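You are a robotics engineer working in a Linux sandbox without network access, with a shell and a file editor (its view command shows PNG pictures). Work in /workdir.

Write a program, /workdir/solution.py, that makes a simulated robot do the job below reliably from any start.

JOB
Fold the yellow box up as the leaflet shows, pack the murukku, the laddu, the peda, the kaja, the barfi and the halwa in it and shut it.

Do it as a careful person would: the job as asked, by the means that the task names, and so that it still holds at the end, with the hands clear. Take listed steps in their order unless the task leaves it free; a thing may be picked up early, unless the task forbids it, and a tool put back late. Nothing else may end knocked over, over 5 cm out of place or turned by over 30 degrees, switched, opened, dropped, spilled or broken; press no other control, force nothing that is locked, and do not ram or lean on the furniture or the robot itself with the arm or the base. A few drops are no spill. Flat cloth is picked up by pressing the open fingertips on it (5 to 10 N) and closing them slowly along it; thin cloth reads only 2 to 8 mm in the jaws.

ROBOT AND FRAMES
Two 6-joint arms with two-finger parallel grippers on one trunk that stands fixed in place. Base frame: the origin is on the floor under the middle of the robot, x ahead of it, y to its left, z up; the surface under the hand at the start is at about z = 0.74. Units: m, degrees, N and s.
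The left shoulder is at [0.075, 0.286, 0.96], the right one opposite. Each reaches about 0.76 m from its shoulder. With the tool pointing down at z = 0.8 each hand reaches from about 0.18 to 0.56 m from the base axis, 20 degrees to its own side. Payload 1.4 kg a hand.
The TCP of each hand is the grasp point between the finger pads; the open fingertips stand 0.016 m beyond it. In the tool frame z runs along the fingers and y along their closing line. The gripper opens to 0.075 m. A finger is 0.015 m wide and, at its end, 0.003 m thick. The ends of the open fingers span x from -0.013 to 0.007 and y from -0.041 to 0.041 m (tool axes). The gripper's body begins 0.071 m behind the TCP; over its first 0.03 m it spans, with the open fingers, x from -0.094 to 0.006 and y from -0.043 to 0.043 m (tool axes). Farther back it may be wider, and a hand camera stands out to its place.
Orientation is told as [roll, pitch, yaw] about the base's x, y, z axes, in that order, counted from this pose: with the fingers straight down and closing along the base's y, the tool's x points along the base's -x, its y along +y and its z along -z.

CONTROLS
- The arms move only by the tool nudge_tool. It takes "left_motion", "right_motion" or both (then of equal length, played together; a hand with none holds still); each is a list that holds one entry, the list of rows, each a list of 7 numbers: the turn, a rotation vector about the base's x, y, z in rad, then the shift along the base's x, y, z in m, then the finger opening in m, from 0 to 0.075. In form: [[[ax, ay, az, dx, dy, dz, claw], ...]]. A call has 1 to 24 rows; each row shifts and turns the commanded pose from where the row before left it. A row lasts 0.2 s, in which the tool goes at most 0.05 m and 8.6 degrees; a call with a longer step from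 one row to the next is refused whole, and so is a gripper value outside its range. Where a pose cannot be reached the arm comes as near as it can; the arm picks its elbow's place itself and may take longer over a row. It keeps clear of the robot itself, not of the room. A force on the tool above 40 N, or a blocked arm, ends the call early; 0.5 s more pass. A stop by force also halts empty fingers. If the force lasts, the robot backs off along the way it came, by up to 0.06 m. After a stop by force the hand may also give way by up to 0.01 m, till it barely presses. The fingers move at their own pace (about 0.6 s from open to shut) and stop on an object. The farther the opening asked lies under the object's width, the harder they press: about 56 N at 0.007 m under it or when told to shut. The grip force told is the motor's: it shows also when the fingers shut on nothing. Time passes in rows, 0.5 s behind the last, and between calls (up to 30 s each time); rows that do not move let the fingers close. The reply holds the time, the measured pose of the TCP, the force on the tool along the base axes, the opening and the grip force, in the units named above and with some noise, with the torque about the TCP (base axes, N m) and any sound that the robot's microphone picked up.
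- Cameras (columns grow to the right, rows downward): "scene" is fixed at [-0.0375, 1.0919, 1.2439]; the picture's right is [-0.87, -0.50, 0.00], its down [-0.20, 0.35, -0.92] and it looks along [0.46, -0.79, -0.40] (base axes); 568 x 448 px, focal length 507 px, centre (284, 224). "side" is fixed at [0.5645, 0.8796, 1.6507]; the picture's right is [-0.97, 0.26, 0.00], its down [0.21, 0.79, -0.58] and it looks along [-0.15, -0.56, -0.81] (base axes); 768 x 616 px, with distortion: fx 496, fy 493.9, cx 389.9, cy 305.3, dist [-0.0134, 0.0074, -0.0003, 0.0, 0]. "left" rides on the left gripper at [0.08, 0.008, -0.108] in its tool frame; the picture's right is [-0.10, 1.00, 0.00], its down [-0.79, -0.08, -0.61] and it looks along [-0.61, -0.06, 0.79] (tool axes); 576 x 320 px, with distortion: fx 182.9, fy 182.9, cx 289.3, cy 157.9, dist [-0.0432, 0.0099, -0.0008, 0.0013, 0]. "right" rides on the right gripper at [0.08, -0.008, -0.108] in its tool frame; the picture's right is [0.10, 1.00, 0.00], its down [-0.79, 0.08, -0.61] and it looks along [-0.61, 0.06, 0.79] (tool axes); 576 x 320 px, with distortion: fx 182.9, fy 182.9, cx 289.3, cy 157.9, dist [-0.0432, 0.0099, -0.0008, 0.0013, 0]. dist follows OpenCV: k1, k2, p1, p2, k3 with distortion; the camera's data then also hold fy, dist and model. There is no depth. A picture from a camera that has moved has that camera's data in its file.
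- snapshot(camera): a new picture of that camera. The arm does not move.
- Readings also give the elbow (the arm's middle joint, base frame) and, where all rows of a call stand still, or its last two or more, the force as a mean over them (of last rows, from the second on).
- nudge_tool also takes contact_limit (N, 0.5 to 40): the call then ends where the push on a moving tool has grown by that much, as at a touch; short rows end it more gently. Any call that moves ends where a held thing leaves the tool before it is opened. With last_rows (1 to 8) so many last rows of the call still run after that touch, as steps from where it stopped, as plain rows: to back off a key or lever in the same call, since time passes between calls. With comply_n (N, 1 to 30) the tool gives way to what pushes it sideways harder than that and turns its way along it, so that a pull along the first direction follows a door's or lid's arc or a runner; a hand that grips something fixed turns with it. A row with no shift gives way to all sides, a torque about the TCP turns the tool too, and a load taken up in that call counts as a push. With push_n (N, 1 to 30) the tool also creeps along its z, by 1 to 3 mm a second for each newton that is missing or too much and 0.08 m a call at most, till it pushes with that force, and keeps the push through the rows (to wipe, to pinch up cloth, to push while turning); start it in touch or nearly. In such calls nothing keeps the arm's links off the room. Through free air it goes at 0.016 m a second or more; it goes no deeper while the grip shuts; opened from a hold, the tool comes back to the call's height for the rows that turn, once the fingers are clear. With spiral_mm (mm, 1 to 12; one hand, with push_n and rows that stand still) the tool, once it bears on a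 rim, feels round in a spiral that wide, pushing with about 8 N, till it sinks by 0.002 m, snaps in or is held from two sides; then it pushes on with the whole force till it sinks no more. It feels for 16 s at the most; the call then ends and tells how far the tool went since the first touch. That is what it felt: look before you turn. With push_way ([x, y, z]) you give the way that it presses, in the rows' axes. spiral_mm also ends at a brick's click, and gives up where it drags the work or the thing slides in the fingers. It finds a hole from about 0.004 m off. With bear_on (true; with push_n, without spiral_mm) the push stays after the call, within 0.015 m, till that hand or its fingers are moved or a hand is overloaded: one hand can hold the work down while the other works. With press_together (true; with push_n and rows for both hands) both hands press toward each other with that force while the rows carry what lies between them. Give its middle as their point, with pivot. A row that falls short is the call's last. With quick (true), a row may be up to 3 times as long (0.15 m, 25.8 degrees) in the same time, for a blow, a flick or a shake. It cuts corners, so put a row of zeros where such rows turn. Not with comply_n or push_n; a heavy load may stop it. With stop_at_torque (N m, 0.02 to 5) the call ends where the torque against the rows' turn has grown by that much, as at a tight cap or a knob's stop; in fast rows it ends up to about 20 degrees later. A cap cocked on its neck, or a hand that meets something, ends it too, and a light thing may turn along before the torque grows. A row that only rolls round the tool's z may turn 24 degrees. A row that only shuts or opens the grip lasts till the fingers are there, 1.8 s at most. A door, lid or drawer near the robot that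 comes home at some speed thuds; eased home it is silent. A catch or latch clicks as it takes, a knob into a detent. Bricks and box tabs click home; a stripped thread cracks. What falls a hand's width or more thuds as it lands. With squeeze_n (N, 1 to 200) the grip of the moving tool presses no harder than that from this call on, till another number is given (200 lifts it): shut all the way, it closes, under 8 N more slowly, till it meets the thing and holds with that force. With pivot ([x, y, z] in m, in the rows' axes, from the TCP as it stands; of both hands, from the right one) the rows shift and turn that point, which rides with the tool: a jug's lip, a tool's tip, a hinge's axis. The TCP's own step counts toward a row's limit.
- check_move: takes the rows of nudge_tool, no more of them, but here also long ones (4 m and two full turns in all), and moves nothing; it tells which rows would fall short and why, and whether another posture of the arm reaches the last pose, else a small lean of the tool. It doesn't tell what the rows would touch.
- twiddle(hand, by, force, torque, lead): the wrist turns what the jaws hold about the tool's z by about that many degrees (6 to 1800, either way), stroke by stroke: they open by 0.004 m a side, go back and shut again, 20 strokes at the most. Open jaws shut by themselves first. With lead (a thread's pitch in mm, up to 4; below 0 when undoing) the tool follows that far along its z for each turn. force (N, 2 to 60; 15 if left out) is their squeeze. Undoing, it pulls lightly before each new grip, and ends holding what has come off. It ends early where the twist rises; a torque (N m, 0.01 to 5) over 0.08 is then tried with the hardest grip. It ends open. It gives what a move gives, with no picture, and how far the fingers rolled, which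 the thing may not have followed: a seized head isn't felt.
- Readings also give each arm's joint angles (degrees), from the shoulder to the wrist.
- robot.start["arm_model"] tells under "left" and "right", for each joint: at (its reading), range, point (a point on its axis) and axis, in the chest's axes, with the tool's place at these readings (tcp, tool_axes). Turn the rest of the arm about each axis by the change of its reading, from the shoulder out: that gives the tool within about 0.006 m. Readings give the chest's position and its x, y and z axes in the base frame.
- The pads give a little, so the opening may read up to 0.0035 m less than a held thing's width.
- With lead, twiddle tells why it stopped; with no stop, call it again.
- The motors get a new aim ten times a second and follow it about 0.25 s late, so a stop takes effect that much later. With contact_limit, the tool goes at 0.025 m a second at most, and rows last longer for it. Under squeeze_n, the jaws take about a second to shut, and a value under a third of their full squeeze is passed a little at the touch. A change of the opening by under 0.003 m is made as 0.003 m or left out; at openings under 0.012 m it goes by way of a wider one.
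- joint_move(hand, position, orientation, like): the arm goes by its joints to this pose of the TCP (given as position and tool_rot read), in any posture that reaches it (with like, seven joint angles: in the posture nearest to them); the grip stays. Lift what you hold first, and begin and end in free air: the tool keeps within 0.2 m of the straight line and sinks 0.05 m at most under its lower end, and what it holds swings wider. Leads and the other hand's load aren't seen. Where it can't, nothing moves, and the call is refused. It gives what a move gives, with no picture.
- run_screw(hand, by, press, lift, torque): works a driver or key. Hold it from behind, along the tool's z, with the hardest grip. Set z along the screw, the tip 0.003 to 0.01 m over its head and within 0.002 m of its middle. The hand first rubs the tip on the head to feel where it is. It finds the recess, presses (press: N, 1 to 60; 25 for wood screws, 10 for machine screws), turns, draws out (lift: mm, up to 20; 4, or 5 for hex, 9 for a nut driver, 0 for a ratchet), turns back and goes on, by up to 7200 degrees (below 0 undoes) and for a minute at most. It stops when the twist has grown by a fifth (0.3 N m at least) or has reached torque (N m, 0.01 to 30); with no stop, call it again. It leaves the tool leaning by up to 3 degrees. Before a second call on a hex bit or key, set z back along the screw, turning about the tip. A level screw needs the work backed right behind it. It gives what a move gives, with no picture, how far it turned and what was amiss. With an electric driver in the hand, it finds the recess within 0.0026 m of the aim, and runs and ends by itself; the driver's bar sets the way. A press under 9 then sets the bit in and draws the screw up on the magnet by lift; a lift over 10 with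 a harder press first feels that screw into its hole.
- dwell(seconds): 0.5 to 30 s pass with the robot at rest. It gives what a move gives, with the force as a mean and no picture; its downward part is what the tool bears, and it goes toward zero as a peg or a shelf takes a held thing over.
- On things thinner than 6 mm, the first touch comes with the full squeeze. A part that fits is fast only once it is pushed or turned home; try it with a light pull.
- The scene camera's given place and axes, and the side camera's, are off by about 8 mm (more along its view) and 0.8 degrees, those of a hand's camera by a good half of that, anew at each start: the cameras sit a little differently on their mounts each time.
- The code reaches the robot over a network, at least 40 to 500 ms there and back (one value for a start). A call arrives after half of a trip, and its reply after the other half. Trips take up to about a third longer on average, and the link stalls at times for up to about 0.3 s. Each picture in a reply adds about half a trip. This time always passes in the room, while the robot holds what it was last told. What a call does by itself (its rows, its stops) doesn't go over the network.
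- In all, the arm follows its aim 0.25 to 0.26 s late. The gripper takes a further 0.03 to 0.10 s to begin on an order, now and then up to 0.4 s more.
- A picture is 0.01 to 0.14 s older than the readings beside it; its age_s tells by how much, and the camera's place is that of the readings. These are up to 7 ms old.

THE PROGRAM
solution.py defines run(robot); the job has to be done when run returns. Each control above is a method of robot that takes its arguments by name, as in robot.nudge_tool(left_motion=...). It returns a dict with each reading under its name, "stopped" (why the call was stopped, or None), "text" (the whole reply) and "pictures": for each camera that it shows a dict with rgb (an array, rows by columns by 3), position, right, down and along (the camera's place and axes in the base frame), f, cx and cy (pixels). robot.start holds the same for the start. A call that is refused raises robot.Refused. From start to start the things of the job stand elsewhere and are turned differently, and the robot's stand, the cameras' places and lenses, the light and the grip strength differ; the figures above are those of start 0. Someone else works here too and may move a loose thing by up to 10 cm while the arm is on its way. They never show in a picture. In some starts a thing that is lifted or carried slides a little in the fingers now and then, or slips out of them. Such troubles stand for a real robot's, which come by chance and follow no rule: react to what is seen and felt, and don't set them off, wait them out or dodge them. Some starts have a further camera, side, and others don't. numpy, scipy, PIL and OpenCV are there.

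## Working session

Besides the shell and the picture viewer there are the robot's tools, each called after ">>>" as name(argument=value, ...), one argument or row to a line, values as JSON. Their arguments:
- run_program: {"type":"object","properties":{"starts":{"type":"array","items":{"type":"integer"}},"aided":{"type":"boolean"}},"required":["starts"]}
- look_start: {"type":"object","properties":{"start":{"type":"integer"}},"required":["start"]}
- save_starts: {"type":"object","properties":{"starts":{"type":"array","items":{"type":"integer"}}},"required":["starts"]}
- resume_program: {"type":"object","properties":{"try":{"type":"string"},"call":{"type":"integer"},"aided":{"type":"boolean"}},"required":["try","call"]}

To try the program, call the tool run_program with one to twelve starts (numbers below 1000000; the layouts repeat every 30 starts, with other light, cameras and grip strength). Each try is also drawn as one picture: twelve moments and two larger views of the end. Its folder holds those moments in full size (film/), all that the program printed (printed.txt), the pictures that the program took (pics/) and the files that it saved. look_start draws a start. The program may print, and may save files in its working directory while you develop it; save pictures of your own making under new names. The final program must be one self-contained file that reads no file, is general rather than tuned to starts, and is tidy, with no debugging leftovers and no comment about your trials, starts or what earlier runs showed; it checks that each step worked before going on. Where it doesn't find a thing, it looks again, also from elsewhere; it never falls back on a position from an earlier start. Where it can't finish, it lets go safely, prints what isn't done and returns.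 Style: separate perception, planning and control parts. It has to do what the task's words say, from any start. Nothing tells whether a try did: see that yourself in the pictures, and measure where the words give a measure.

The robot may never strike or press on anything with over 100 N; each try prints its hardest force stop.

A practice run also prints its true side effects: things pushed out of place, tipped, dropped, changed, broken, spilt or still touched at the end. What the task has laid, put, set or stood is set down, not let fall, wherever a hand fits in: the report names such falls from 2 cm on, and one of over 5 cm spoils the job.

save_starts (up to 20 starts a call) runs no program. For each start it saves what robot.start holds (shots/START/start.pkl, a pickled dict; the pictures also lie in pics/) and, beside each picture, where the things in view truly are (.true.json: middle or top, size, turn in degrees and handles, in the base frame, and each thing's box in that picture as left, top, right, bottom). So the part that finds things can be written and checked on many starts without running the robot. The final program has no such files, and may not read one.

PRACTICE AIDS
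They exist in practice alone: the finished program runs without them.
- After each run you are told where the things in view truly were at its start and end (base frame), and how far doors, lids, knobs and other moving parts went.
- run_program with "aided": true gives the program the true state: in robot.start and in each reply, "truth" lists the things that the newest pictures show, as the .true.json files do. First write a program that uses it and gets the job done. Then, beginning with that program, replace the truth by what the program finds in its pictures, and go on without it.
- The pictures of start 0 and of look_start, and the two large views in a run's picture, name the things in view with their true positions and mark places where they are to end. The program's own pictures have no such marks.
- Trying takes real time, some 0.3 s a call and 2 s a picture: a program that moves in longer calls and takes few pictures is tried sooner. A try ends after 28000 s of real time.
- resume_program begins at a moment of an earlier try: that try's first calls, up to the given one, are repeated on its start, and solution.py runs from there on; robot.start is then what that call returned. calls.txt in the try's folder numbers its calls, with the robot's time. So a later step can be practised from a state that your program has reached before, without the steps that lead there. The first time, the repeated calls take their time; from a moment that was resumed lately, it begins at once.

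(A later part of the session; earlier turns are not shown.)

>>> run_program(
  starts=[4,6,8,10,12,14,15,9,16,17,18,19],
  aided=true,
)

```text
start 4: the program ran to its end; ended at 1262 s after 575 calls; force stops 0; side effects: none; picture: runs/067_start4/film.png
truly, at the start (base frame, m): yellow box middle [0.367, 0.193, 0.741], turned -80.0 degrees; murukku middle [0.394, -0.044, 0.753], turned -106.0 degrees; yellow box inside top [0.369, 0.193, 0.743], turned -80.0 degrees; laddu middle [0.392, -0.134, 0.761], turned -99.0 degrees; peda middle [0.48, -0.046, 0.753], turned -92.0 degrees; kaja middle [0.478, -0.136, 0.753], turned -85.0 degrees; barfi middle [0.566, -0.048, 0.753], turned -78.0 degrees; halwa middle [0.564, -0.138, 0.754], turned -71.0 degrees; dishcloth middle [0.406, -0.397, 0.759], its own corners [[0.364, -0.374, 0.741], [0.361, -0.453, 0.747], [0.503, -0.444, 0.742], [0.55, -0.322, 0.741]], 27% lying open; yellow box right front ear middle [0.279, 0.053, 0.741], turned to -0.0 degrees (shut 90.0, open 0.0); yellow box wall top middle [0.228, 0.167, 0.741], turned to -0.0 degrees (shut 90.0, open 0.0); yellow box front wall middle [0.257, 0.173, 0.741], turned to -0.0 degrees (shut 90.0, open 0.0); yellow box inner wall middle [0.2, 0.162, 0.741], turned to -0.0 degrees (shut 90.0, open 0.0); yellow box right side middle [0.389, 0.073, 0.741], turned to 0.0 degrees (shut 90.0, open 0.0); yellow box left front ear middle [0.234, 0.293, 0.741], turned to -0.0 degrees (shut 90.0, open 0.0); yellow box right back ear middle [0.499, 0.093, 0.741], turned to 0.0 degrees (shut 90.0, open 0.0)
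truly, at the end (base frame, m): yellow box middle [0.345, 0.158, 0.741], turned -84.0 degrees; murukku middle [0.316, 0.156, 0.752], turned -81.0 degrees; yellow box inside top [0.347, 0.158, 0.743], turned -84.0 degrees; laddu middle [0.309, 0.1, 0.76], turned -56.0 degrees; peda middle [0.305, 0.214, 0.752], turned -50.0 degrees; kaja middle [0.396, 0.107, 0.752], turned -56.0 degrees; barfi middle [0.373, 0.221, 0.752], turned -31.0 degrees; halwa middle [0.39, 0.168, 0.753], turned -26.0 degrees; yellow box left lid wing middle [0.463, 0.273, 0.862], turned to 60.0 degrees (shut 90.0, open 0.0); yellow box left side middle [0.334, 0.253, 0.767], turned to 90.7 degrees (shut 90.0, open 0.0); dishcloth middle [0.406, -0.397, 0.759], its own corners [[0.364, -0.374, 0.741], [0.361, -0.453, 0.747], [0.503, -0.444, 0.742], [0.55, -0.322, 0.741]], 27% lying open; yellow box left front ear middle [0.255, 0.215, 0.767], turned to 89.6 degrees (shut 90.0, open 0.0); yellow box left back ear middle [0.422, 0.234, 0.767], turned to 87.3 degrees (shut 90.0, open 0.0); yellow box wall top middle [0.262, 0.149, 0.793], turned to 86.5 degrees (shut 90.0, open 0.0); yellow box lid flap middle [0.496, 0.174, 0.947], turned to 62.8 degrees (shut 90.0, open 0.0); yellow box inner wall middle [0.266, 0.149, 0.768], turned to 92.7 degrees (shut 90.0, open 0.0)
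truly, parts that move: yellow box right front ear turns from 90 (shut) to 0 (open) degrees: -0 at the start, -68.3 to 160.7 on the way, 89.6 at the end; yellow box wall top turns from 90 (shut) to 0 (open) degrees: -0 at the start, -0.1 to 98.1 on the way, 86.5 at the end; yellow box front wall turns from 90 (shut) to 0 (open) degrees: -0 at the start, -0 to 90.6 on the way, 89.5 at the end; yellow box inner wall turns from 90 (shut) to 0 (open) degrees: -0 at the start, -0.1 to 107 on the way, 92.7 at the end; yellow box right side turns from 90 (shut) to 0 (open) degrees: 0 at the start, 0 to 158.5 on the way, 91.4 at the end; yellow box left front ear turns from 90 (shut) to 0 (open) degrees: -0 at the start, -65.5 to 165.7 on the way, 89.6 at the end; yellow box right back ear turns from 90 (shut) to 0 (open) degrees: 0 at the start, -68.3 to 165 on the way, 90.2 at the end; yellow box left side turns from 90 (shut) to 0 (open) degrees: 0 at the start, 0 to 157.5 on the way, 90.7 at the end
Trying again: the box is not where it was
GAVE UP lower the lid it did not work, though tried again and again

start 6: the program ran to its end; ended at 1326 s after 620 calls; force stops 1, the hardest at 40 N; side effects: none; picture: runs/067_start6/film.png
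truly, at the start (base frame, m): yellow box middle [0.366, 0.212, 0.741], turned -106.0 degrees; murukku middle [0.344, -0.045, 0.753], turned -105.0 degrees; yellow box inside top [0.367, 0.211, 0.743], turned -106.0 degrees; laddu middle [0.344, -0.135, 0.761], turned -98.0 degrees; peda middle [0.43, -0.045, 0.753], turned -91.0 degrees; kaja middle [0.43, -0.135, 0.753], turned -84.0 degrees; barfi middle [0.516, -0.045, 0.753], turned -77.0 degrees; halwa middle [0.516, -0.135, 0.754], turned -70.0 degrees; yellow box right side middle [0.332, 0.094, 0.741], turned to 0.0 degrees (shut 90.0, open 0.0); yellow box right front ear middle [0.224, 0.126, 0.741], turned to -0.0 degrees (shut 90.0, open 0.0); yellow box right back ear middle [0.439, 0.063, 0.741], turned to 0.0 degrees (shut 90.0, open 0.0); yellow box front wall middle [0.258, 0.243, 0.741], turned to -0.0 degrees (shut 90.0, open 0.0); yellow box wall top middle [0.23, 0.251, 0.741], turned to -0.0 degrees (shut 90.0, open 0.0); yellow box back wall middle [0.474, 0.18, 0.741], turned to -0.0 degrees (shut 90.0, open 0.0); yellow box inner wall middle [0.203, 0.259, 0.741], turned to -0.0 degrees (shut 90.0, open 0.0); pink tray middle [0.43, -0.09, 0.747], turned -90.0 degrees
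truly, at the end (base frame, m): yellow box middle [0.343, 0.165, 0.741], turned -76.0 degrees; murukku middle [0.298, 0.203, 0.752], turned -60.0 degrees; yellow box inside top [0.345, 0.166, 0.743], turned -76.0 degrees; laddu middle [0.322, 0.099, 0.76], turned -54.0 degrees; peda middle [0.368, 0.226, 0.752], turned -51.0 degrees; kaja middle [0.379, 0.174, 0.752], turned -46.0 degrees; barfi middle [0.318, 0.16, 0.752], turned -53.0 degrees; halwa middle [0.396, 0.126, 0.753], turned -42.0 degrees; dishcloth middle [0.356, -0.397, 0.759], its own corners [[0.314, -0.374, 0.741], [0.311, -0.453, 0.747], [0.453, -0.444, 0.742], [0.5, -0.322, 0.741]], 27% lying open; yellow box left side middle [0.32, 0.258, 0.767], turned to 91.4 degrees (shut 90.0, open 0.0); yellow box left lid wing middle [0.483, 0.308, 0.84], turned to 54.2 degrees (shut 90.0, open 0.0); yellow box left front ear middle [0.246, 0.21, 0.766], turned to 89.6 degrees (shut 90.0, open 0.0); yellow box left back ear middle [0.409, 0.252, 0.766], turned to 87.0 degrees (shut 90.0, open 0.0); yellow box wall top middle [0.262, 0.145, 0.793], turned to 80.3 degrees (shut 90.0, open 0.0); yellow box inner wall middle [0.266, 0.146, 0.769], turned to 98.8 degrees (shut 90.0, open 0.0); yellow box front wall middle [0.259, 0.144, 0.767], turned to 89.5 degrees (shut 90.0, open 0.0)
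truly, parts that move: yellow box right side turns from 90 (shut) to 0 (open) degrees: 0 at the start, 0 to 156.8 on the way, 91.5 at the end; yellow box right front ear turns from 90 (shut) to 0 (open) degrees: -0 at the start, -63.3 to 157.3 on the way, 89.6 at the end; yellow box right back ear turns from 90 (shut) to 0 (open) degrees: 0 at the start, -63.3 to 152.4 on the way, 87.6 at the end; yellow box front wall turns from 90 (shut) to 0 (open) degrees: -0 at the start, -0 to 90.7 on the way, 89.5 at the end; yellow box wall top turns from 90 (shut) to 0 (open) degrees: -0 at the start, -0.2 to 96.7 on the way, 80.3 at the end; yellow box back wall turns from 90 (shut) to 0 (open) degrees: -0 at the start, -0 to 51 on the way, 23.6 at the end; yellow box inner wall turns from 90 (shut) to 0 (open) degrees: -0 at the start, -0.2 to 105.5 on the way, 98.8 at the end; yellow box left side turns from 90 (shut) to 0 (open) degrees: 0 at the start, 0 to 158.4 on the way, 91.4 at the end
Trying again: the kaja is not in the fingers
Trying again: stopped in row 9 (left hand): the force on the tool passed its limit at 40 N (the readings are from after the stop); the commanded pose is now the measured one
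Trying again: the box is not where it was
GAVE UP lower the lid it did not work, though tried again and again

start 8: the program ran to its end; ended at 818 s after 398 calls; force stops 0; side effects: none; picture: runs/067_start8/film.png
truly, at the start (base frame, m): yellow box middle [0.361, 0.054, 0.741], turned -96.0 degrees; murukku middle [0.359, -0.191, 0.753], turned -108.0 degrees; yellow box inside top [0.362, 0.054, 0.743], turned -96.0 degrees; laddu middle [0.354, -0.28, 0.761], turned -101.0 degrees; peda middle [0.445, -0.196, 0.753], turned -94.0 degrees; kaja middle [0.44, -0.285, 0.753], turned -87.0 degrees; barfi middle [0.531, -0.201, 0.753], turned -80.0 degrees; halwa middle [0.526, -0.29, 0.754], turned -73.0 degrees; yellow box right front ear middle [0.236, -0.055, 0.741], turned to -0.0 degrees (shut 90.0, open 0.0); yellow box front wall middle [0.249, 0.066, 0.741], turned to -0.0 degrees (shut 90.0, open 0.0); yellow box wall top middle [0.22, 0.069, 0.741], turned to -0.0 degrees (shut 90.0, open 0.0); yellow box right side middle [0.348, -0.067, 0.741], turned to 0.0 degrees (shut 90.0, open 0.0); yellow box inner wall middle [0.192, 0.072, 0.741], turned to -0.0 degrees (shut 90.0, open 0.0); pink tray middle [0.443, -0.241, 0.747], turned -93.0 degrees; yellow box left front ear middle [0.262, 0.188, 0.741], turned to -0.0 degrees (shut 90.0, open 0.0); yellow box right back ear middle [0.459, -0.079, 0.741], turned to 0.0 degrees (shut 90.0, open 0.0)
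truly, at the end (base frame, m): yellow box middle [0.399, 0.103, 0.741], turned -70.0 degrees; murukku middle [0.359, -0.191, 0.753], turned -108.0 degrees; yellow box inside top [0.401, 0.104, 0.743], turned -70.0 degrees; laddu middle [0.354, -0.28, 0.761], turned -101.0 degrees; peda middle [0.445, -0.196, 0.753], turned -94.0 degrees; kaja middle [0.44, -0.285, 0.753], turned -87.0 degrees; barfi middle [0.531, -0.201, 0.753], turned -80.0 degrees; halwa middle [0.526, -0.29, 0.754], turned -73.0 degrees; dishcloth middle [0.356, -0.547, 0.759], its own corners [[0.314, -0.524, 0.741], [0.311, -0.603, 0.747], [0.453, -0.594, 0.742], [0.5, -0.472, 0.741]], 27% lying open; yellow box left side middle [0.366, 0.193, 0.767], turned to 90.8 degrees (shut 90.0, open 0.0); pink tray middle [0.443, -0.241, 0.747], turned -93.0 degrees; yellow box left front ear middle [0.297, 0.137, 0.767], turned to 87.9 degrees (shut 90.0, open 0.0); yellow box left back ear middle [0.456, 0.196, 0.767], turned to 85.4 degrees (shut 90.0, open 0.0); yellow box inner wall middle [0.301, 0.067, 0.805], turned to 73.7 degrees (shut 90.0, open 0.0); yellow box left lid wing middle [0.566, 0.283, 0.777], turned to 0.2 degrees (shut 90.0, open 0.0); yellow box wall top middle [0.285, 0.062, 0.784], turned to 10.3 degrees (shut 90.0, open 0.0)
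truly, parts that move: yellow box right front ear turns from 90 (shut) to 0 (open) degrees: -0 at the start, -59.7 to 161.2 on the way, 87.9 at the end; yellow box front wall turns from 90 (shut) to 0 (open) degrees: -0 at the start, -0 to 90.6 on the way, 50.4 at the end; yellow box wall top turns from 90 (shut) to 0 (open) degrees: -0 at the start, -5 to 97.3 on the way, 10.3 at the end; yellow box right side turns from 90 (shut) to 0 (open) degrees: 0 at the start, 0 to 155.8 on the way, 90.8 at the end; yellow box inner wall turns from 90 (shut) to 0 (open) degrees: -0 at the start, -0 to 123.4 on the way, 73.7 at the end; yellow box left front ear turns from 90 (shut) to 0 (open) degrees: -0 at the start, -68.1 to 166.3 on the way, 87.9 at the end; yellow box right back ear turns from 90 (shut) to 0 (open) degrees: 0 at the start, -59.6 to 162.6 on the way, 86.7 at the end; yellow box left side turns from 90 (shut) to 0 (open) degrees: 0 at the start, 0 to 158.4 on the way, 90.8 at the end
Trying again: the front wall still lies flat, or an ear has come undone
Trying again: the hands have no room to move the box
Trying again: stopped in row 4 (left hand): the held thing left the tool; the commanded pose is now the measured one
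Trying again: stopped in row 4 (left hand): the held thing left the tool; the commanded pose is now the measured one
GAVE UP roll the front wall over the box was not found

start 10: the program ran to its end; ended at 1493 s after 705 calls; force stops 0; side effects: none; picture: runs/067_start10/film.png
truly, at the start (base frame, m): yellow box middle [0.339, 0.229, 0.741], turned -77.0 degrees; murukku middle [0.342, 0.001, 0.753], turned -99.0 degrees; yellow box inside top [0.341, 0.229, 0.743], turned -77.0 degrees; laddu middle [0.351, -0.088, 0.761], turned -92.0 degrees; peda middle [0.427, 0.01, 0.753], turned -85.0 degrees; kaja middle [0.436, -0.08, 0.753], turned -78.0 degrees; barfi middle [0.513, 0.018, 0.753], turned -71.0 degrees; halwa middle [0.522, -0.071, 0.754], turned -64.0 degrees; yellow box front wall middle [0.23, 0.205, 0.741], turned to -0.0 degrees (shut 90.0, open 0.0); yellow box right front ear middle [0.256, 0.085, 0.741], turned to -0.0 degrees (shut 90.0, open 0.0); yellow box right side middle [0.366, 0.11, 0.741], turned to 0.0 degrees (shut 90.0, open 0.0); yellow box wall top middle [0.202, 0.198, 0.741], turned to -0.0 degrees (shut 90.0, open 0.0); yellow box inner wall middle [0.174, 0.192, 0.741], turned to -0.0 degrees (shut 90.0, open 0.0); pink tray middle [0.432, -0.035, 0.747], turned -84.0 degrees; yellow box back wall middle [0.449, 0.254, 0.741], turned to -0.0 degrees (shut 90.0, open 0.0); yellow box right back ear middle [0.475, 0.134, 0.741], turned to 0.0 degrees (shut 90.0, open 0.0)
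truly, at the end (base frame, m): yellow box middle [0.345, 0.207, 0.741], turned -94.0 degrees; murukku middle [0.312, 0.214, 0.752], turned -69.0 degrees; yellow box inside top [0.346, 0.207, 0.743], turned -94.0 degrees; laddu middle [0.315, 0.265, 0.76], turned -74.0 degrees; peda middle [0.382, 0.207, 0.752], turned -40.0 degrees; kaja middle [0.377, 0.151, 0.752], turned -43.0 degrees; barfi middle [0.385, 0.258, 0.752], turned -51.0 degrees; halwa middle [0.317, 0.151, 0.753], turned -29.0 degrees; dishcloth middle [0.356, -0.347, 0.759], its own corners [[0.315, -0.324, 0.741], [0.311, -0.403, 0.747], [0.453, -0.394, 0.742], [0.5, -0.271, 0.741]], 27% lying open; yellow box left side middle [0.351, 0.303, 0.767], turned to 90.5 degrees (shut 90.0, open 0.0); yellow box left lid wing middle [0.356, 0.299, 0.769], turned to 88.0 degrees (shut 90.0, open 0.0); yellow box left front ear middle [0.266, 0.28, 0.767], turned to 89.6 degrees (shut 90.0, open 0.0); yellow box wall top middle [0.261, 0.213, 0.793], turned to 81.5 degrees (shut 90.0, open 0.0); yellow box lid middle [0.352, 0.207, 0.789], turned to 94.6 degrees (shut 90.0, open 0.0); yellow box inner wall middle [0.265, 0.213, 0.768], turned to 97.6 degrees (shut 90.0, open 0.0); yellow box front wall middle [0.258, 0.213, 0.767], turned to 89.5 degrees (shut 90.0, open 0.0)
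truly, parts that move: yellow box front wall turns from 90 (shut) to 0 (open) degrees: -0 at the start, -0 to 90.9 on the way, 89.5 at the end; yellow box right front ear turns from 90 (shut) to 0 (open) degrees: -0 at the start, -31.7 to 168.1 on the way, 89.6 at the end; yellow box right side turns from 90 (shut) to 0 (open) degrees: 0 at the start, 0 to 147.7 on the way, 89.9 at the end; yellow box wall top turns from 90 (shut) to 0 (open) degrees: -0 at the start, -0.1 to 98.5 on the way, 81.5 at the end; yellow box inner wall turns from 90 (shut) to 0 (open) degrees: -0 at the start, -0.1 to 106.2 on the way, 97.6 at the end; yellow box back wall turns from 90 (shut) to 0 (open) degrees: -0 at the start, -0 to 87.7 on the way, 87.6 at the end; yellow box right back ear turns from 90 (shut) to 0 (open) degrees: 0 at the start, -14.8 to 167.2 on the way, 89.5 at the end; yellow box left side turns from 90 (shut) to 0 (open) degrees: 0 at the start, 0 to 154.3 on the way, 90.5 at the end
Trying again: stopped in row 4 (right hand): the arm was blocked (hand on something outside); the commanded pose is now the measured one
Trying again: row 8 (row 8: the arm can't take that pose from this posture; short by 0.015 m and 6.0 degrees)
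Trying again: row 10 (row 10: the arm would meet the other arm; short by 0.014 m and 0.0 degrees)
Trying again: the box is not where it was
Trying again: the box is not where it was

start 12: the program ran to its end; ended at 1175 s after 580 calls; force stops 0; side effects: none; picture: runs/067_start12/film.png
truly, at the start (base frame, m): yellow box middle [0.322, 0.02, 0.741], turned -83.0 degrees; murukku middle [0.358, -0.198, 0.753], turned -102.0 degrees; yellow box inside top [0.323, 0.02, 0.743], turned -83.0 degrees; laddu middle [0.362, -0.288, 0.761], turned -95.0 degrees; peda middle [0.444, -0.193, 0.753], turned -88.0 degrees; kaja middle [0.448, -0.283, 0.753], turned -81.0 degrees; barfi middle [0.529, -0.189, 0.753], turned -74.0 degrees; halwa middle [0.534, -0.279, 0.754], turned -67.0 degrees; yellow box front wall middle [0.21, 0.006, 0.741], turned to -0.0 degrees (shut 90.0, open 0.0); yellow box wall top middle [0.181, 0.003, 0.741], turned to -0.0 degrees (shut 90.0, open 0.0); yellow box right front ear middle [0.225, -0.115, 0.741], turned to -0.0 degrees (shut 90.0, open 0.0); yellow box right side middle [0.336, -0.101, 0.741], turned to 0.0 degrees (shut 90.0, open 0.0); yellow box inner wall middle [0.153, -0.001, 0.741], turned to -0.0 degrees (shut 90.0, open 0.0); yellow box left front ear middle [0.195, 0.127, 0.741], turned to -0.0 degrees (shut 90.0, open 0.0); yellow box left side middle [0.307, 0.141, 0.741], turned to 0.0 degrees (shut 90.0, open 0.0); yellow box back wall middle [0.433, 0.034, 0.741], turned to -0.0 degrees (shut 90.0, open 0.0)
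truly, at the end (base frame, m): yellow box middle [0.353, -0.005, 0.741], turned -96.0 degrees; murukku middle [0.389, -0.007, 0.752], turned -82.0 degrees; yellow box inside top [0.354, -0.005, 0.743], turned -96.0 degrees; laddu middle [0.309, -0.056, 0.76], turned -54.0 degrees; peda middle [0.396, 0.047, 0.752], turned -59.0 degrees; kaja middle [0.383, -0.06, 0.752], turned -71.0 degrees; barfi middle [0.328, 0.047, 0.752], turned -60.0 degrees; halwa middle [0.318, -0.003, 0.753], turned -41.0 degrees; dishcloth middle [0.356, -0.547, 0.759], its own corners [[0.315, -0.524, 0.741], [0.311, -0.603, 0.747], [0.453, -0.594, 0.742], [0.5, -0.471, 0.741]], 27% lying open; pink tray middle [0.446, -0.238, 0.747], turned -87.0 degrees; yellow box right side middle [0.343, -0.101, 0.767], turned to 90.0 degrees (shut 90.0, open 0.0); yellow box right lid wing middle [0.348, -0.098, 0.769], turned to 88.0 degrees (shut 90.0, open 0.0); yellow box left side middle [0.363, 0.091, 0.767], turned to 90.9 degrees (shut 90.0, open 0.0); yellow box left lid wing middle [0.367, 0.087, 0.769], turned to 88.1 degrees (shut 90.0, open 0.0); yellow box left front ear middle [0.277, 0.07, 0.767], turned to 89.6 degrees (shut 90.0, open 0.0); yellow box right front ear middle [0.263, -0.063, 0.767], turned to 89.6 degrees (shut 90.0, open 0.0)
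truly, parts that move: yellow box front wall turns from 90 (shut) to 0 (open) degrees: -0 at the start, -0 to 90.5 on the way, 89.5 at the end; yellow box wall top turns from 90 (shut) to 0 (open) degrees: -0 at the start, -0 to 94.9 on the way, 81 at the end; yellow box right front ear turns from 90 (shut) to 0 (open) degrees: -0 at the start, -70.3 to 158.7 on the way, 89.6 at the end; yellow box right side turns from 90 (shut) to 0 (open) degrees: 0 at the start, 0 to 158.7 on the way, 90 at the end; yellow box inner wall turns from 90 (shut) to 0 (open) degrees: -0 at the start, -0 to 107.5 on the way, 98.1 at the end; yellow box left front ear turns from 90 (shut) to 0 (open) degrees: -0 at the start, -77.2 to 163.3 on the way, 89.6 at the end; yellow box left side turns from 90 (shut) to 0 (open) degrees: 0 at the start, 0 to 160.6 on the way, 90.9 at the end; yellow box back wall turns from 90 (shut) to 0 (open) degrees: -0 at the start, -1.5 to 87.6 on the way, 87.6 at the end
Trying again: the laddu is not where it was
Trying again: the laddu is not where it was

start 14: the program ran to its end; ended at 1240 s after 576 calls; force stops 0; side effects: none; picture: runs/067_start14/film.png
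truly, at the start (base frame, m): yellow box middle [0.374, 0.035, 0.741], turned -94.0 degrees; murukku middle [0.391, -0.2, 0.753], turned -104.0 degrees; yellow box inside top [0.376, 0.035, 0.743], turned -94.0 degrees; laddu middle [0.393, -0.29, 0.761], turned -97.0 degrees; peda middle [0.477, -0.198, 0.753], turned -90.0 degrees; kaja middle [0.479, -0.288, 0.753], turned -83.0 degrees; barfi middle [0.563, -0.195, 0.753], turned -76.0 degrees; halwa middle [0.565, -0.285, 0.754], turned -69.0 degrees; yellow box front wall middle [0.262, 0.044, 0.741], turned to -0.0 degrees (shut 90.0, open 0.0); yellow box wall top middle [0.233, 0.046, 0.741], turned to -0.0 degrees (shut 90.0, open 0.0); yellow box inner wall middle [0.205, 0.048, 0.741], turned to -0.0 degrees (shut 90.0, open 0.0); yellow box right front ear middle [0.253, -0.078, 0.741], turned to -0.0 degrees (shut 90.0, open 0.0); pink tray middle [0.478, -0.243, 0.747], turned -89.0 degrees; yellow box right side middle [0.365, -0.087, 0.741], turned to 0.0 degrees (shut 90.0, open 0.0); yellow box left front ear middle [0.271, 0.165, 0.741], turned to -0.0 degrees (shut 90.0, open 0.0); yellow box left side middle [0.383, 0.157, 0.741], turned to 0.0 degrees (shut 90.0, open 0.0)
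truly, at the end (base frame, m): yellow box middle [0.356, 0.006, 0.741], turned -98.0 degrees; murukku middle [0.324, 0.011, 0.752], turned -74.0 degrees; yellow box inside top [0.358, 0.006, 0.743], turned -98.0 degrees; laddu middle [0.316, -0.041, 0.76], turned -52.0 degrees; peda middle [0.329, 0.063, 0.752], turned -56.0 degrees; kaja middle [0.388, -0.051, 0.752], turned -51.0 degrees; barfi middle [0.402, 0.055, 0.752], turned -47.0 degrees; halwa middle [0.394, -0.003, 0.753], turned -32.0 degrees; dishcloth middle [0.406, -0.547, 0.759], its own corners [[0.364, -0.524, 0.741], [0.361, -0.603, 0.747], [0.503, -0.594, 0.742], [0.55, -0.472, 0.741]], 27% lying open; pink tray middle [0.478, -0.243, 0.747], turned -89.0 degrees; yellow box right side middle [0.343, -0.09, 0.767], turned to 90.5 degrees (shut 90.0, open 0.0); yellow box right lid wing middle [0.348, -0.087, 0.769], turned to 88.0 degrees (shut 90.0, open 0.0); yellow box left side middle [0.369, 0.101, 0.767], turned to 91.0 degrees (shut 90.0, open 0.0); yellow box left lid wing middle [0.373, 0.097, 0.769], turned to 88.1 degrees (shut 90.0, open 0.0); yellow box left front ear middle [0.283, 0.083, 0.767], turned to 89.6 degrees (shut 90.0, open 0.0); snack box leaflet middle [0.634, 0.481, 0.873], turned -102.0 degrees
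truly, parts that move: yellow box front wall turns from 90 (shut) to 0 (open) degrees: -0 at the start, -0 to 90.5 on the way, 89.6 at the end; yellow box wall top turns from 90 (shut) to 0 (open) degrees: -0 at the start, -0 to 97.5 on the way, 78.8 at the end; yellow box inner wall turns from 90 (shut) to 0 (open) degrees: -0 at the start, -0 to 112.2 on the way, 100.2 at the end; yellow box right front ear turns from 90 (shut) to 0 (open) degrees: -0 at the start, -69.1 to 156 on the way, 89.6 at the end; yellow box right side turns from 90 (shut) to 0 (open) degrees: 0 at the start, 0 to 158.5 on the way, 90.5 at the end; yellow box left front ear turns from 90 (shut) to 0 (open) degrees: -0 at the start, -69.4 to 163.5 on the way, 89.6 at the end; yellow box left side turns from 90 (shut) to 0 (open) degrees: 0 at the start, 0 to 158.5 on the way, 91 at the end; yellow box right back ear turns from 90 (shut) to 0 (open) degrees: 0 at the start, -69 to 172 on the way, 89.5 at the end
Trying again: stopped in row 7 (left hand): the arm was blocked; the commanded pose is now the measured one
Trying again: the box is not where it was

start 15: the program ran to its end; ended at 1276 s after 578 calls; force stops 0; side effects: none; picture: runs/067_start15/film.png
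truly, at the start (base frame, m): yellow box middle [0.4, 0.052, 0.741], turned -78.0 degrees; murukku middle [0.444, -0.195, 0.753], turned -105.0 degrees; yellow box inside top [0.402, 0.052, 0.743], turned -78.0 degrees; laddu middle [0.444, -0.285, 0.761], turned -98.0 degrees; peda middle [0.53, -0.195, 0.753], turned -91.0 degrees; kaja middle [0.53, -0.285, 0.753], turned -84.0 degrees; barfi middle [0.616, -0.195, 0.753], turned -77.0 degrees; halwa middle [0.616, -0.285, 0.754], turned -70.0 degrees; yellow box wall top middle [0.262, 0.022, 0.741], turned to -0.0 degrees (shut 90.0, open 0.0); yellow box front wall middle [0.291, 0.028, 0.741], turned to -0.0 degrees (shut 90.0, open 0.0); yellow box inner wall middle [0.235, 0.016, 0.741], turned to -0.0 degrees (shut 90.0, open 0.0); yellow box left front ear middle [0.265, 0.148, 0.741], turned to -0.0 degrees (shut 90.0, open 0.0); yellow box left side middle [0.375, 0.171, 0.741], turned to 0.0 degrees (shut 90.0, open 0.0); yellow box right front ear middle [0.316, -0.091, 0.741], turned to -0.0 degrees (shut 90.0, open 0.0); yellow box right side middle [0.426, -0.068, 0.741], turned to 0.0 degrees (shut 90.0, open 0.0); pink tray middle [0.53, -0.24, 0.747], turned -90.0 degrees
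truly, at the end (base frame, m): yellow box middle [0.349, -0.004, 0.741], turned -92.0 degrees; murukku middle [0.314, -0.006, 0.752], turned -71.0 degrees; yellow box inside top [0.35, -0.004, 0.743], turned -92.0 degrees; laddu middle [0.311, -0.058, 0.76], turned -57.0 degrees; peda middle [0.391, -0.009, 0.752], turned -43.0 degrees; kaja middle [0.383, -0.063, 0.752], turned -70.0 degrees; barfi middle [0.387, 0.05, 0.752], turned -40.0 degrees; halwa middle [0.317, 0.05, 0.753], turned 22.0 degrees; dishcloth middle [0.456, -0.547, 0.759], its own corners [[0.414, -0.524, 0.741], [0.411, -0.603, 0.747], [0.553, -0.594, 0.742], [0.6, -0.472, 0.741]], 27% lying open; yellow box right side middle [0.346, -0.101, 0.767], turned to 89.5 degrees (shut 90.0, open 0.0); yellow box left side middle [0.351, 0.092, 0.767], turned to 89.5 degrees (shut 90.0, open 0.0); yellow box right lid wing middle [0.348, -0.097, 0.769], turned to 87.9 degrees (shut 90.0, open 0.0); yellow box left lid wing middle [0.354, 0.088, 0.769], turned to 87.9 degrees (shut 90.0, open 0.0); pink tray middle [0.53, -0.24, 0.747], turned -90.0 degrees; yellow box left front ear middle [0.267, 0.065, 0.767], turned to 89.6 degrees (shut 90.0, open 0.0); yellow box right front ear middle [0.263, -0.069, 0.767], turned to 89.6 degrees (shut 90.0, open 0.0)
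truly, parts that move: yellow box wall top turns from 90 (shut) to 0 (open) degrees: -0 at the start, -0 to 94.4 on the way, 80.5 at the end; yellow box front wall turns from 90 (shut) to 0 (open) degrees: -0 at the start, -0 to 90.7 on the way, 89.5 at the end; yellow box inner wall turns from 90 (shut) to 0 (open) degrees: -0 at the start, -0 to 109.2 on the way, 98.6 at the end; yellow box left front ear turns from 90 (shut) to 0 (open) degrees: -0 at the start, -53.7 to 172 on the way, 89.6 at the end; yellow box left side turns from 90 (shut) to 0 (open) degrees: 0 at the start, 0 to 154 on the way, 89.5 at the end; yellow box right front ear turns from 90 (shut) to 0 (open) degrees: -0 at the start, -73 to 159.8 on the way, 89.6 at the end; yellow box right side turns from 90 (shut) to 0 (open) degrees: 0 at the start, 0 to 159.5 on the way, 89.5 at the end; yellow box left back ear turns from 90 (shut) to 0 (open) degrees: 0 at the start, -53.6 to 154.2 on the way, 89.8 at the end

start 9: the program ran to its end; ended at 1259 s after 564 calls; force stops 0; side effects: none; picture: runs/067_start9/film.png
truly, at the start (base frame, m): yellow box middle [0.363, 0.128, 0.741], turned -82.0 degrees; murukku middle [0.351, -0.092, 0.753], turned -106.0 degrees; yellow box inside top [0.364, 0.128, 0.743], turned -82.0 degrees; laddu middle [0.349, -0.181, 0.761], turned -99.0 degrees; peda middle [0.437, -0.093, 0.753], turned -92.0 degrees; kaja middle [0.435, -0.183, 0.753], turned -85.0 degrees; barfi middle [0.523, -0.095, 0.753], turned -78.0 degrees; halwa middle [0.521, -0.185, 0.754], turned -71.0 degrees; yellow box right front ear middle [0.267, -0.008, 0.741], turned to -0.0 degrees (shut 90.0, open 0.0); yellow box front wall middle [0.251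, 0.113, 0.741], turned to -0.0 degrees (shut 90.0, open 0.0); yellow box wall top middle [0.223, 0.109, 0.741], turned to -0.0 degrees (shut 90.0, open 0.0); yellow box inner wall middle [0.195, 0.105, 0.741], turned to -0.0 degrees (shut 90.0, open 0.0); yellow box right side middle [0.379, 0.006, 0.741], turned to 0.0 degrees (shut 90.0, open 0.0); pink tray middle [0.436, -0.138, 0.747], turned -91.0 degrees; dishcloth middle [0.356, -0.447, 0.759], its own corners [[0.314, -0.424, 0.741], [0.311, -0.503, 0.747], [0.453, -0.494, 0.742], [0.5, -0.372, 0.741]], 27% lying open; yellow box left front ear middle [0.235, 0.234, 0.741], turned to -0.0 degrees (shut 90.0, open 0.0)
truly, at the end (base frame, m): yellow box middle [0.254, 0.086, 0.741], turned -84.0 degrees; murukku middle [0.215, 0.086, 0.752], turned -77.0 degrees; yellow box inside top [0.256, 0.086, 0.743], turned -84.0 degrees; laddu middle [0.219, 0.032, 0.76], turned -66.0 degrees; peda middle [0.21, 0.14, 0.752], turned -82.0 degrees; kaja middle [0.294, 0.041, 0.752], turned -58.0 degrees; barfi middle [0.292, 0.095, 0.752], turned -46.0 degrees; halwa middle [0.287, 0.15, 0.753], turned -27.0 degrees; yellow box left lid wing middle [0.381, 0.202, 0.861], turned to 57.8 degrees (shut 90.0, open 0.0); dishcloth middle [0.356, -0.447, 0.759], its own corners [[0.314, -0.424, 0.741], [0.311, -0.503, 0.747], [0.453, -0.494, 0.742], [0.5, -0.372, 0.741]], 27% lying open; yellow box left side middle [0.244, 0.182, 0.767], turned to 88.8 degrees (shut 90.0, open 0.0); yellow box left back ear middle [0.332, 0.163, 0.768], turned to 85.6 degrees (shut 90.0, open 0.0); yellow box lid flap middle [0.421, 0.103, 0.944], turned to 62.0 degrees (shut 90.0, open 0.0); yellow box left front ear middle [0.164,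 0.144, 0.768], turned to 89.8 degrees (shut 90.0, open 0.0); yellow box lid middle [0.406, 0.102, 0.852], turned to 27.5 degrees (shut 90.0, open 0.0); pink tray middle [0.436, -0.138, 0.747], turned -91.0 degrees
truly, parts that move: yellow box right front ear turns from 90 (shut) to 0 (open) degrees: -0 at the start, -69.9 to 161.1 on the way, 89.6 at the end; yellow box front wall turns from 90 (shut) to 0 (open) degrees: -0 at the start, -0 to 90.6 on the way, 89.5 at the end; yellow box wall top turns from 90 (shut) to 0 (open) degrees: -0 at the start, -0.4 to 97.5 on the way, 83.4 at the end; yellow box inner wall turns from 90 (shut) to 0 (open) degrees: -0 at the start, -0.2 to 108.2 on the way, 95.8 at the end; yellow box right side turns from 90 (shut) to 0 (open) degrees: 0 at the start, 0 to 158.7 on the way, 89.4 at the end; yellow box left front ear turns from 90 (shut) to 0 (open) degrees: -0 at the start, -69.6 to 172 on the way, 89.8 at the end; yellow box left side turns from 90 (shut) to 0 (open) degrees: 0 at the start, 0 to 158.4 on the way, 88.8 at the end; yellow box left back ear turns from 90 (shut) to 0 (open) degrees: 0 at the start, -69.5 to 161.4 on the way, 85.6 at the end
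Trying again: row 1 (row 1: the arm would meet the other arm; short by 0.006 m and 1.0 degrees)
Trying again: the hands have no room to move the box
Trying again: the peda is not in the fingers
Trying again: the box is not where it was
Trying again: the hands have no room, wherever the box lies
Trying again: the hands have no room, wherever the box lies
Trying again: the hands have no room, wherever the box lies
Trying again: the hands have no room, wherever the box lies
Trying again: the hands have no room, wherever the box lies
GAVE UP lower the lid it did not work, though tried again and again

start 16: the program ran to its end; ended at 1060 s after 524 calls; force stops 0; side effects: none; picture: runs/067_start16/film.png
truly, at the start (base frame, m): yellow box middle [0.357, 0.077, 0.741], turned -96.0 degrees; murukku middle [0.34, -0.141, 0.753], turned -107.0 degrees; yellow box inside top [0.359, 0.077, 0.743], turned -96.0 degrees; laddu middle [0.338, -0.231, 0.761], turned -100.0 degrees; peda middle [0.426, -0.143, 0.753], turned -93.0 degrees; kaja middle [0.424, -0.233, 0.753], turned -86.0 degrees; barfi middle [0.512, -0.146, 0.753], turned -79.0 degrees; halwa middle [0.51, -0.236, 0.754], turned -72.0 degrees; yellow box front wall middle [0.246, 0.088, 0.741], turned to -0.0 degrees (shut 90.0, open 0.0); yellow box wall top middle [0.217, 0.091, 0.741], turned to -0.0 degrees (shut 90.0, open 0.0); pink tray middle [0.425, -0.188, 0.747], turned -92.0 degrees; yellow box inner wall middle [0.189, 0.094, 0.741], turned to -0.0 degrees (shut 90.0, open 0.0); yellow box right front ear middle [0.234, -0.033, 0.741], turned to -0.0 degrees (shut 90.0, open 0.0); yellow box right side middle [0.345, -0.044, 0.741], turned to 0.0 degrees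 (shut 90.0, open 0.0); yellow box left front ear middle [0.257, 0.21, 0.741], turned to -0.0 degrees (shut 90.0, open 0.0); yellow box left side middle [0.369, 0.199, 0.741], turned to 0.0 degrees (shut 90.0, open 0.0)
truly, at the end (base frame, m): yellow box middle [0.343, 0.069, 0.741], turned -91.0 degrees; murukku middle [0.304, 0.074, 0.752], turned -80.0 degrees; yellow box inside top [0.344, 0.069, 0.743], turned -91.0 degrees; laddu middle [0.304, 0.016, 0.76], turned -64.0 degrees; peda middle [0.311, 0.124, 0.752], turned -57.0 degrees; barfi middle [0.381, 0.122, 0.752], turned -29.0 degrees; halwa middle [0.376, 0.071, 0.753], turned -32.0 degrees; dishcloth middle [0.356, -0.497, 0.759], its own corners [[0.314, -0.474, 0.741], [0.311, -0.553, 0.747], [0.453, -0.544, 0.742], [0.5, -0.422, 0.741]], 27% lying open; yellow box left side middle [0.345, 0.165, 0.767], turned to 90.3 degrees (shut 90.0, open 0.0); yellow box left lid wing middle [0.348, 0.161, 0.769], turned to 88.0 degrees (shut 90.0, open 0.0); yellow box left front ear middle [0.261, 0.138, 0.767], turned to 89.6 degrees (shut 90.0, open 0.0); pink tray middle [0.425, -0.188, 0.747], turned -92.0 degrees; yellow box left back ear middle [0.428, 0.135, 0.767], turned to 89.5 degrees (shut 90.0, open 0.0); yellow box wall top middle [0.259, 0.071, 0.793], turned to 83.8 degrees (shut 90.0, open 0.0); yellow box lid middle [0.349, 0.069, 0.789], turned to 93.6 degrees (shut 90.0, open 0.0); yellow box inner wall middle [0.263, 0.071, 0.768], turned to 95.3 degrees (shut 90.0, open 0.0)
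truly, parts that move: yellow box front wall turns from 90 (shut) to 0 (open) degrees: -0 at the start, -0 to 90.6 on the way, 89.5 at the end; yellow box wall top turns from 90 (shut) to 0 (open) degrees: -0 at the start, -0 to 97.5 on the way, 83.8 at the end; yellow box inner wall turns from 90 (shut) to 0 (open) degrees: -0 at the start, -0 to 109.5 on the way, 95.3 at the end; yellow box right front ear turns from 90 (shut) to 0 (open) degrees: -0 at the start, -72.6 to 154 on the way, 89.6 at the end; yellow box right side turns from 90 (shut) to 0 (open) degrees: 0 at the start, 0 to 159.3 on the way, 90 at the end; yellow box left front ear turns from 90 (shut) to 0 (open) degrees: -0 at the start, -71.1 to 172 on the way, 89.6 at the end; yellow box left side turns from 90 (shut) to 0 (open) degrees: 0 at the start, 0 to 158.9 on the way, 90.3 at the end; yellow box left back ear turns from 90 (shut) to 0 (open) degrees: 0 at the start, -71.1 to 165.2 on the way, 89.5 at the end

start 17: the program ran to its end; ended at 1425 s after 651 calls; force stops 0; side effects: none; picture: runs/067_start17/film.png
truly, at the start (base frame, m): yellow box middle [0.361, 0.094, 0.741], turned -87.0 degrees; murukku middle [0.344, -0.145, 0.753], turned -105.0 degrees; yellow box inside top [0.363, 0.094, 0.743], turned -87.0 degrees; laddu middle [0.344, -0.235, 0.761], turned -98.0 degrees; peda middle [0.43, -0.145, 0.753], turned -91.0 degrees; kaja middle [0.43, -0.235, 0.753], turned -84.0 degrees; barfi middle [0.516, -0.145, 0.753], turned -77.0 degrees; halwa middle [0.516, -0.235, 0.754], turned -70.0 degrees; pink tray middle [0.43, -0.19, 0.747], turned -90.0 degrees; yellow box right front ear middle [0.254, -0.033, 0.741], turned to -0.0 degrees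 (shut 90.0, open 0.0); yellow box front wall middle [0.249, 0.089, 0.741], turned to -0.0 degrees (shut 90.0, open 0.0); yellow box wall top middle [0.22, 0.088, 0.741], turned to -0.0 degrees (shut 90.0, open 0.0); yellow box inner wall middle [0.192, 0.087, 0.741], turned to -0.0 degrees (shut 90.0, open 0.0); yellow box right side middle [0.367, -0.028, 0.741], turned to 0.0 degrees (shut 90.0, open 0.0); yellow box left front ear middle [0.243, 0.211, 0.741], turned to -0.0 degrees (shut 90.0, open 0.0); dishcloth middle [0.356, -0.497, 0.759], its own corners [[0.314, -0.474, 0.741], [0.311, -0.553, 0.747], [0.453, -0.544, 0.742], [0.5, -0.422, 0.741]], 27% lying open
truly, at the end (base frame, m): yellow box middle [0.336, 0.042, 0.741], turned -88.0 degrees; murukku middle [0.3, 0.044, 0.752], turned -92.0 degrees; yellow box inside top [0.337, 0.042, 0.743], turned -88.0 degrees; laddu middle [0.302, -0.011, 0.76], turned -58.0 degrees; barfi middle [0.297, 0.097, 0.752], turned -61.0 degrees; dishcloth middle [0.356, -0.497, 0.759], its own corners [[0.314, -0.474, 0.741], [0.311, -0.553, 0.747], [0.453, -0.544, 0.742], [0.5, -0.422, 0.741]], 27% lying open; yellow box left side middle [0.333, 0.138, 0.767], turned to 90.9 degrees (shut 90.0, open 0.0); pink tray middle [0.43, -0.19, 0.747], turned -90.0 degrees; yellow box left lid wing middle [0.337, 0.135, 0.769], turned to 88.1 degrees (shut 90.0, open 0.0); yellow box left front ear middle [0.25, 0.106, 0.767], turned to 89.6 degrees (shut 90.0, open 0.0); yellow box left back ear middle [0.417, 0.112, 0.767], turned to 89.5 degrees (shut 90.0, open 0.0); yellow box right side middle [0.338, -0.054, 0.767], turned to 90.5 degrees (shut 90.0, open 0.0); snack box leaflet middle [0.617, 0.517, 0.873], turned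 -77.0 degrees; yellow box right lid wing middle [0.343, -0.051, 0.769], turned to 88.0 degrees (shut 90.0, open 0.0); yellow box wall top middle [0.252, 0.039, 0.793], turned to 80.7 degrees (shut 90.0, open 0.0); yellow box lid middle [0.342, 0.042, 0.789], turned to 94.2 degrees (shut 90.0, open 0.0)
truly, parts that move: yellow box right front ear turns from 90 (shut) to 0 (open) degrees: -0 at the start, -77.9 to 157.8 on the way, 89.6 at the end; yellow box front wall turns from 90 (shut) to 0 (open) degrees: -0 at the start, -0 to 90.6 on the way, 89.5 at the end; yellow box wall top turns from 90 (shut) to 0 (open) degrees: -0 at the start, -0.4 to 97.4 on the way, 80.7 at the end; yellow box inner wall turns from 90 (shut) to 0 (open) degrees: -0 at the start, -0.3 to 104.8 on the way, 98.4 at the end; yellow box right side turns from 90 (shut) to 0 (open) degrees: 0 at the start, 0 to 160.7 on the way, 90.5 at the end; yellow box left front ear turns from 90 (shut) to 0 (open) degrees: -0 at the start, -54.2 to 171.2 on the way, 89.6 at the end; yellow box left side turns from 90 (shut) to 0 (open) degrees: 0 at the start, 0 to 154.1 on the way, 90.9 at the end; yellow box left back ear turns from 90 (shut) to 0 (open) degrees: 0 at the start, -54.2 to 162.9 on the way, 89.5 at the end
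Trying again: row 3 (row 3: the arm would meet the other arm; short by 0.008 m and 3.0 degrees)
Trying again: the murukku is not in the fingers
Trying again: row 1 (row 1: the arm can't take that pose from this posture; short by 0.0 m and 4.0 degrees)

start 18: the program ran to its end; ended at 1498 s after 711 calls; force stops 1, the hardest at 40 N; side effects: none; picture: runs/067_start18/film.png
truly, at the start (base frame, m): yellow box middle [0.414, 0.252, 0.741], turned -95.0 degrees; murukku middle [0.414, 0.005, 0.753], turned -107.0 degrees; yellow box inside top [0.416, 0.252, 0.743], turned -95.0 degrees; laddu middle [0.41, -0.085, 0.761], turned -100.0 degrees; peda middle [0.5, 0.001, 0.753], turned -93.0 degrees; kaja middle [0.496, -0.089, 0.753], turned -86.0 degrees; barfi middle [0.585, -0.002, 0.753], turned -79.0 degrees; halwa middle [0.582, -0.092, 0.754], turned -72.0 degrees; yellow box front wall middle [0.302, 0.262, 0.741], turned to -0.0 degrees (shut 90.0, open 0.0); yellow box wall top middle [0.273, 0.265, 0.741], turned to -0.0 degrees (shut 90.0, open 0.0); yellow box inner wall middle [0.245, 0.267, 0.741], turned to -0.0 degrees (shut 90.0, open 0.0); yellow box right front ear middle [0.291, 0.141, 0.741], turned to -0.0 degrees (shut 90.0, open 0.0); yellow box right side middle [0.403, 0.13, 0.741], turned to 0.0 degrees (shut 90.0, open 0.0); yellow box left front ear middle [0.313, 0.384, 0.741], turned to -0.0 degrees (shut 90.0, open 0.0); yellow box left side middle [0.425, 0.373, 0.741], turned to 0.0 degrees (shut 90.0, open 0.0); pink tray middle [0.498, -0.044, 0.747], turned -92.0 degrees
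truly, at the end (base frame, m): yellow box middle [0.342, 0.229, 0.741], turned -96.0 degrees; murukku middle [0.309, 0.276, 0.752], turned -80.0 degrees; yellow box inside top [0.343, 0.229, 0.743], turned -96.0 degrees; laddu middle [0.297, 0.181, 0.76], turned -66.0 degrees; peda middle [0.38, 0.282, 0.752], turned -70.0 degrees; kaja middle [0.373, 0.173, 0.752], turned -95.0 degrees; barfi middle [0.39, 0.227, 0.752], turned -37.0 degrees; halwa middle [0.311, 0.229, 0.753], turned 5.0 degrees; yellow box left front ear middle [0.266, 0.305, 0.768], turned to 89.6 degrees (shut 90.0, open 0.0); yellow box left side middle [0.352, 0.326, 0.767], turned to 88.9 degrees (shut 90.0, open 0.0); yellow box wall top middle [0.259, 0.238, 0.793], turned to 85.2 degrees (shut 90.0, open 0.0); yellow box left lid wing middle [0.485, 0.316, 0.861], turned to 62.6 degrees (shut 90.0, open 0.0); dishcloth middle [0.406, -0.347, 0.759], its own corners [[0.364, -0.324, 0.741], [0.361, -0.403, 0.747], [0.503, -0.394, 0.742], [0.55, -0.272, 0.741]], 27% lying open; yellow box inner wall middle [0.262, 0.238, 0.768], turned to 94.0 degrees (shut 90.0, open 0.0); yellow box front wall middle [0.255, 0.238, 0.767], turned to 89.5 degrees (shut 90.0, open 0.0); yellow box left back ear middle [0.429, 0.289, 0.768], turned to 96.3 degrees (shut 90.0, open 0.0)
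truly, parts that move: yellow box front wall turns from 90 (shut) to 0 (open) degrees: -0 at the start, -0 to 90.5 on the way, 89.5 at the end; yellow box wall top turns from 90 (shut) to 0 (open) degrees: -0 at the start, -0.7 to 98.1 on the way, 85.2 at the end; yellow box inner wall turns from 90 (shut) to 0 (open) degrees: -0 at the start, -0.6 to 108.3 on the way, 94 at the end; yellow box right front ear turns from 90 (shut) to 0 (open) degrees: -0 at the start, -72 to 164 on the way, 89.6 at the end; yellow box right side turns from 90 (shut) to 0 (open) degrees: 0 at the start, 0 to 159 on the way, 88.9 at the end; yellow box left front ear turns from 90 (shut) to 0 (open) degrees: -0 at the start, -70.7 to 161.1 on the way, 89.6 at the end; yellow box left side turns from 90 (shut) to 0 (open) degrees: 0 at the start, 0 to 158.8 on the way, 88.9 at the end; yellow box right back ear turns from 90 (shut) to 0 (open) degrees: 0 at the start, -72 to 156.6 on the way, 89.4 at the end
Trying again: stopped in row 13 (left hand): the force on the tool passed its limit at 40 N (the readings are from after the stop); the commanded pose is now the measured one
Trying again: row 2 (row 2: the arm would meet the robot's body; short by 0.003 m and 0.0 degrees)
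Trying again: the front wall still lies flat, or an ear has come undone
Trying again: the box is not where it was
GAVE UP lower the lid it did not work, though tried again and again

start 19: the program ran to its end; ended at 1484 s after 691 calls; force stops 0; side effects: none; picture: runs/067_start19/film.png
truly, at the start (base frame, m): yellow box middle [0.429, 0.189, 0.741], turned -78.0 degrees; murukku middle [0.444, -0.045, 0.753], turned -105.0 degrees; yellow box inside top [0.43, 0.19, 0.743], turned -78.0 degrees; laddu middle [0.444, -0.135, 0.761], turned -98.0 degrees; peda middle [0.53, -0.045, 0.753], turned -91.0 degrees; kaja middle [0.53, -0.135, 0.753], turned -84.0 degrees; barfi middle [0.616, -0.045, 0.753], turned -77.0 degrees; halwa middle [0.616, -0.135, 0.754], turned -70.0 degrees; yellow box wall top middle [0.291, 0.159, 0.741], turned to -0.0 degrees (shut 90.0, open 0.0); yellow box front wall middle [0.319, 0.166, 0.741], turned to -0.0 degrees (shut 90.0, open 0.0); yellow box inner wall middle [0.263, 0.153, 0.741], turned to -0.0 degrees (shut 90.0, open 0.0); yellow box right front ear middle [0.345, 0.046, 0.741], turned to -0.0 degrees (shut 90.0, open 0.0); yellow box left front ear middle [0.293, 0.285, 0.741], turned to -0.0 degrees (shut 90.0, open 0.0); yellow box right side middle [0.455, 0.07, 0.741], turned to 0.0 degrees (shut 90.0, open 0.0); dishcloth middle [0.456, -0.397, 0.759], its own corners [[0.414, -0.374, 0.741], [0.411, -0.453, 0.747], [0.553, -0.444, 0.742], [0.6, -0.322, 0.741]], 27% lying open; yellow box left side middle [0.403, 0.309, 0.741], turned to 0.0 degrees (shut 90.0, open 0.0)
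truly, at the end (base frame, m): yellow box middle [0.351, 0.113, 0.741], turned -82.0 degrees; murukku middle [0.397, 0.12, 0.752], turned -72.0 degrees; yellow box inside top [0.353, 0.113, 0.743], turned -82.0 degrees; laddu middle [0.317, 0.047, 0.76], turned -56.0 degrees; peda middle [0.318, 0.16, 0.752], turned -46.0 degrees; kaja middle [0.402, 0.061, 0.752], turned -52.0 degrees; barfi middle [0.323, 0.105, 0.752], turned 28.0 degrees; halwa middle [0.372, 0.173, 0.753], turned -15.0 degrees; yellow box left side middle [0.338, 0.208, 0.767], turned to 91.2 degrees (shut 90.0, open 0.0); dishcloth middle [0.456, -0.397, 0.759], its own corners [[0.414, -0.374, 0.741], [0.411, -0.453, 0.747], [0.553, -0.444, 0.742], [0.6, -0.322, 0.741]], 27% lying open; yellow box left front ear middle [0.26, 0.168, 0.766], turned to 89.6 degrees (shut 90.0, open 0.0); yellow box left lid wing middle [0.502, 0.236, 0.834], turned to 62.5 degrees (shut 90.0, open 0.0); yellow box left back ear middle [0.427, 0.192, 0.766], turned to 84.8 degrees (shut 90.0, open 0.0); yellow box wall top middle [0.269, 0.102, 0.793], turned to 86.1 degrees (shut 90.0, open 0.0); yellow box inner wall middle [0.272, 0.102, 0.768], turned to 93.1 degrees (shut 90.0, open 0.0); yellow box front wall middle [0.265, 0.101, 0.767], turned to 89.5 degrees (shut 90.0, open 0.0)
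truly, parts that move: yellow box wall top turns from 90 (shut) to 0 (open) degrees: -0 at the start, -0.2 to 99.1 on the way, 86.1 at the end; yellow box front wall turns from 90 (shut) to 0 (open) degrees: -0 at the start, -0 to 90.7 on the way, 89.5 at the end; yellow box inner wall turns from 90 (shut) to 0 (open) degrees: -0 at the start, -0.1 to 108.6 on the way, 93.1 at the end; yellow box right front ear turns from 90 (shut) to 0 (open) degrees: -0 at the start, -72.9 to 169.5 on the way, 89.6 at the end; yellow box left front ear turns from 90 (shut) to 0 (open) degrees: -0 at the start, -69.8 to 162.4 on the way, 89.6 at the end; yellow box right side turns from 90 (shut) to 0 (open) degrees: 0 at the start, 0 to 159.5 on the way, 89.9 at the end; yellow box left side turns from 90 (shut) to 0 (open) degrees: 0 at the start, 0 to 158.5 on the way, 91.2 at the end; yellow box left back ear turns from 90 (shut) to 0 (open) degrees: 0 at the start, -69.8 to 157.9 on the way, 84.8 at the end
Trying again: the front wall still lies flat, or an ear has come undone
Trying again: stopped in row 5 (right hand): the held thing left the tool; the commanded pose is now the measured one
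Trying again: the box is not where it was
GAVE UP lower the lid it did not work, though tried again and again
```

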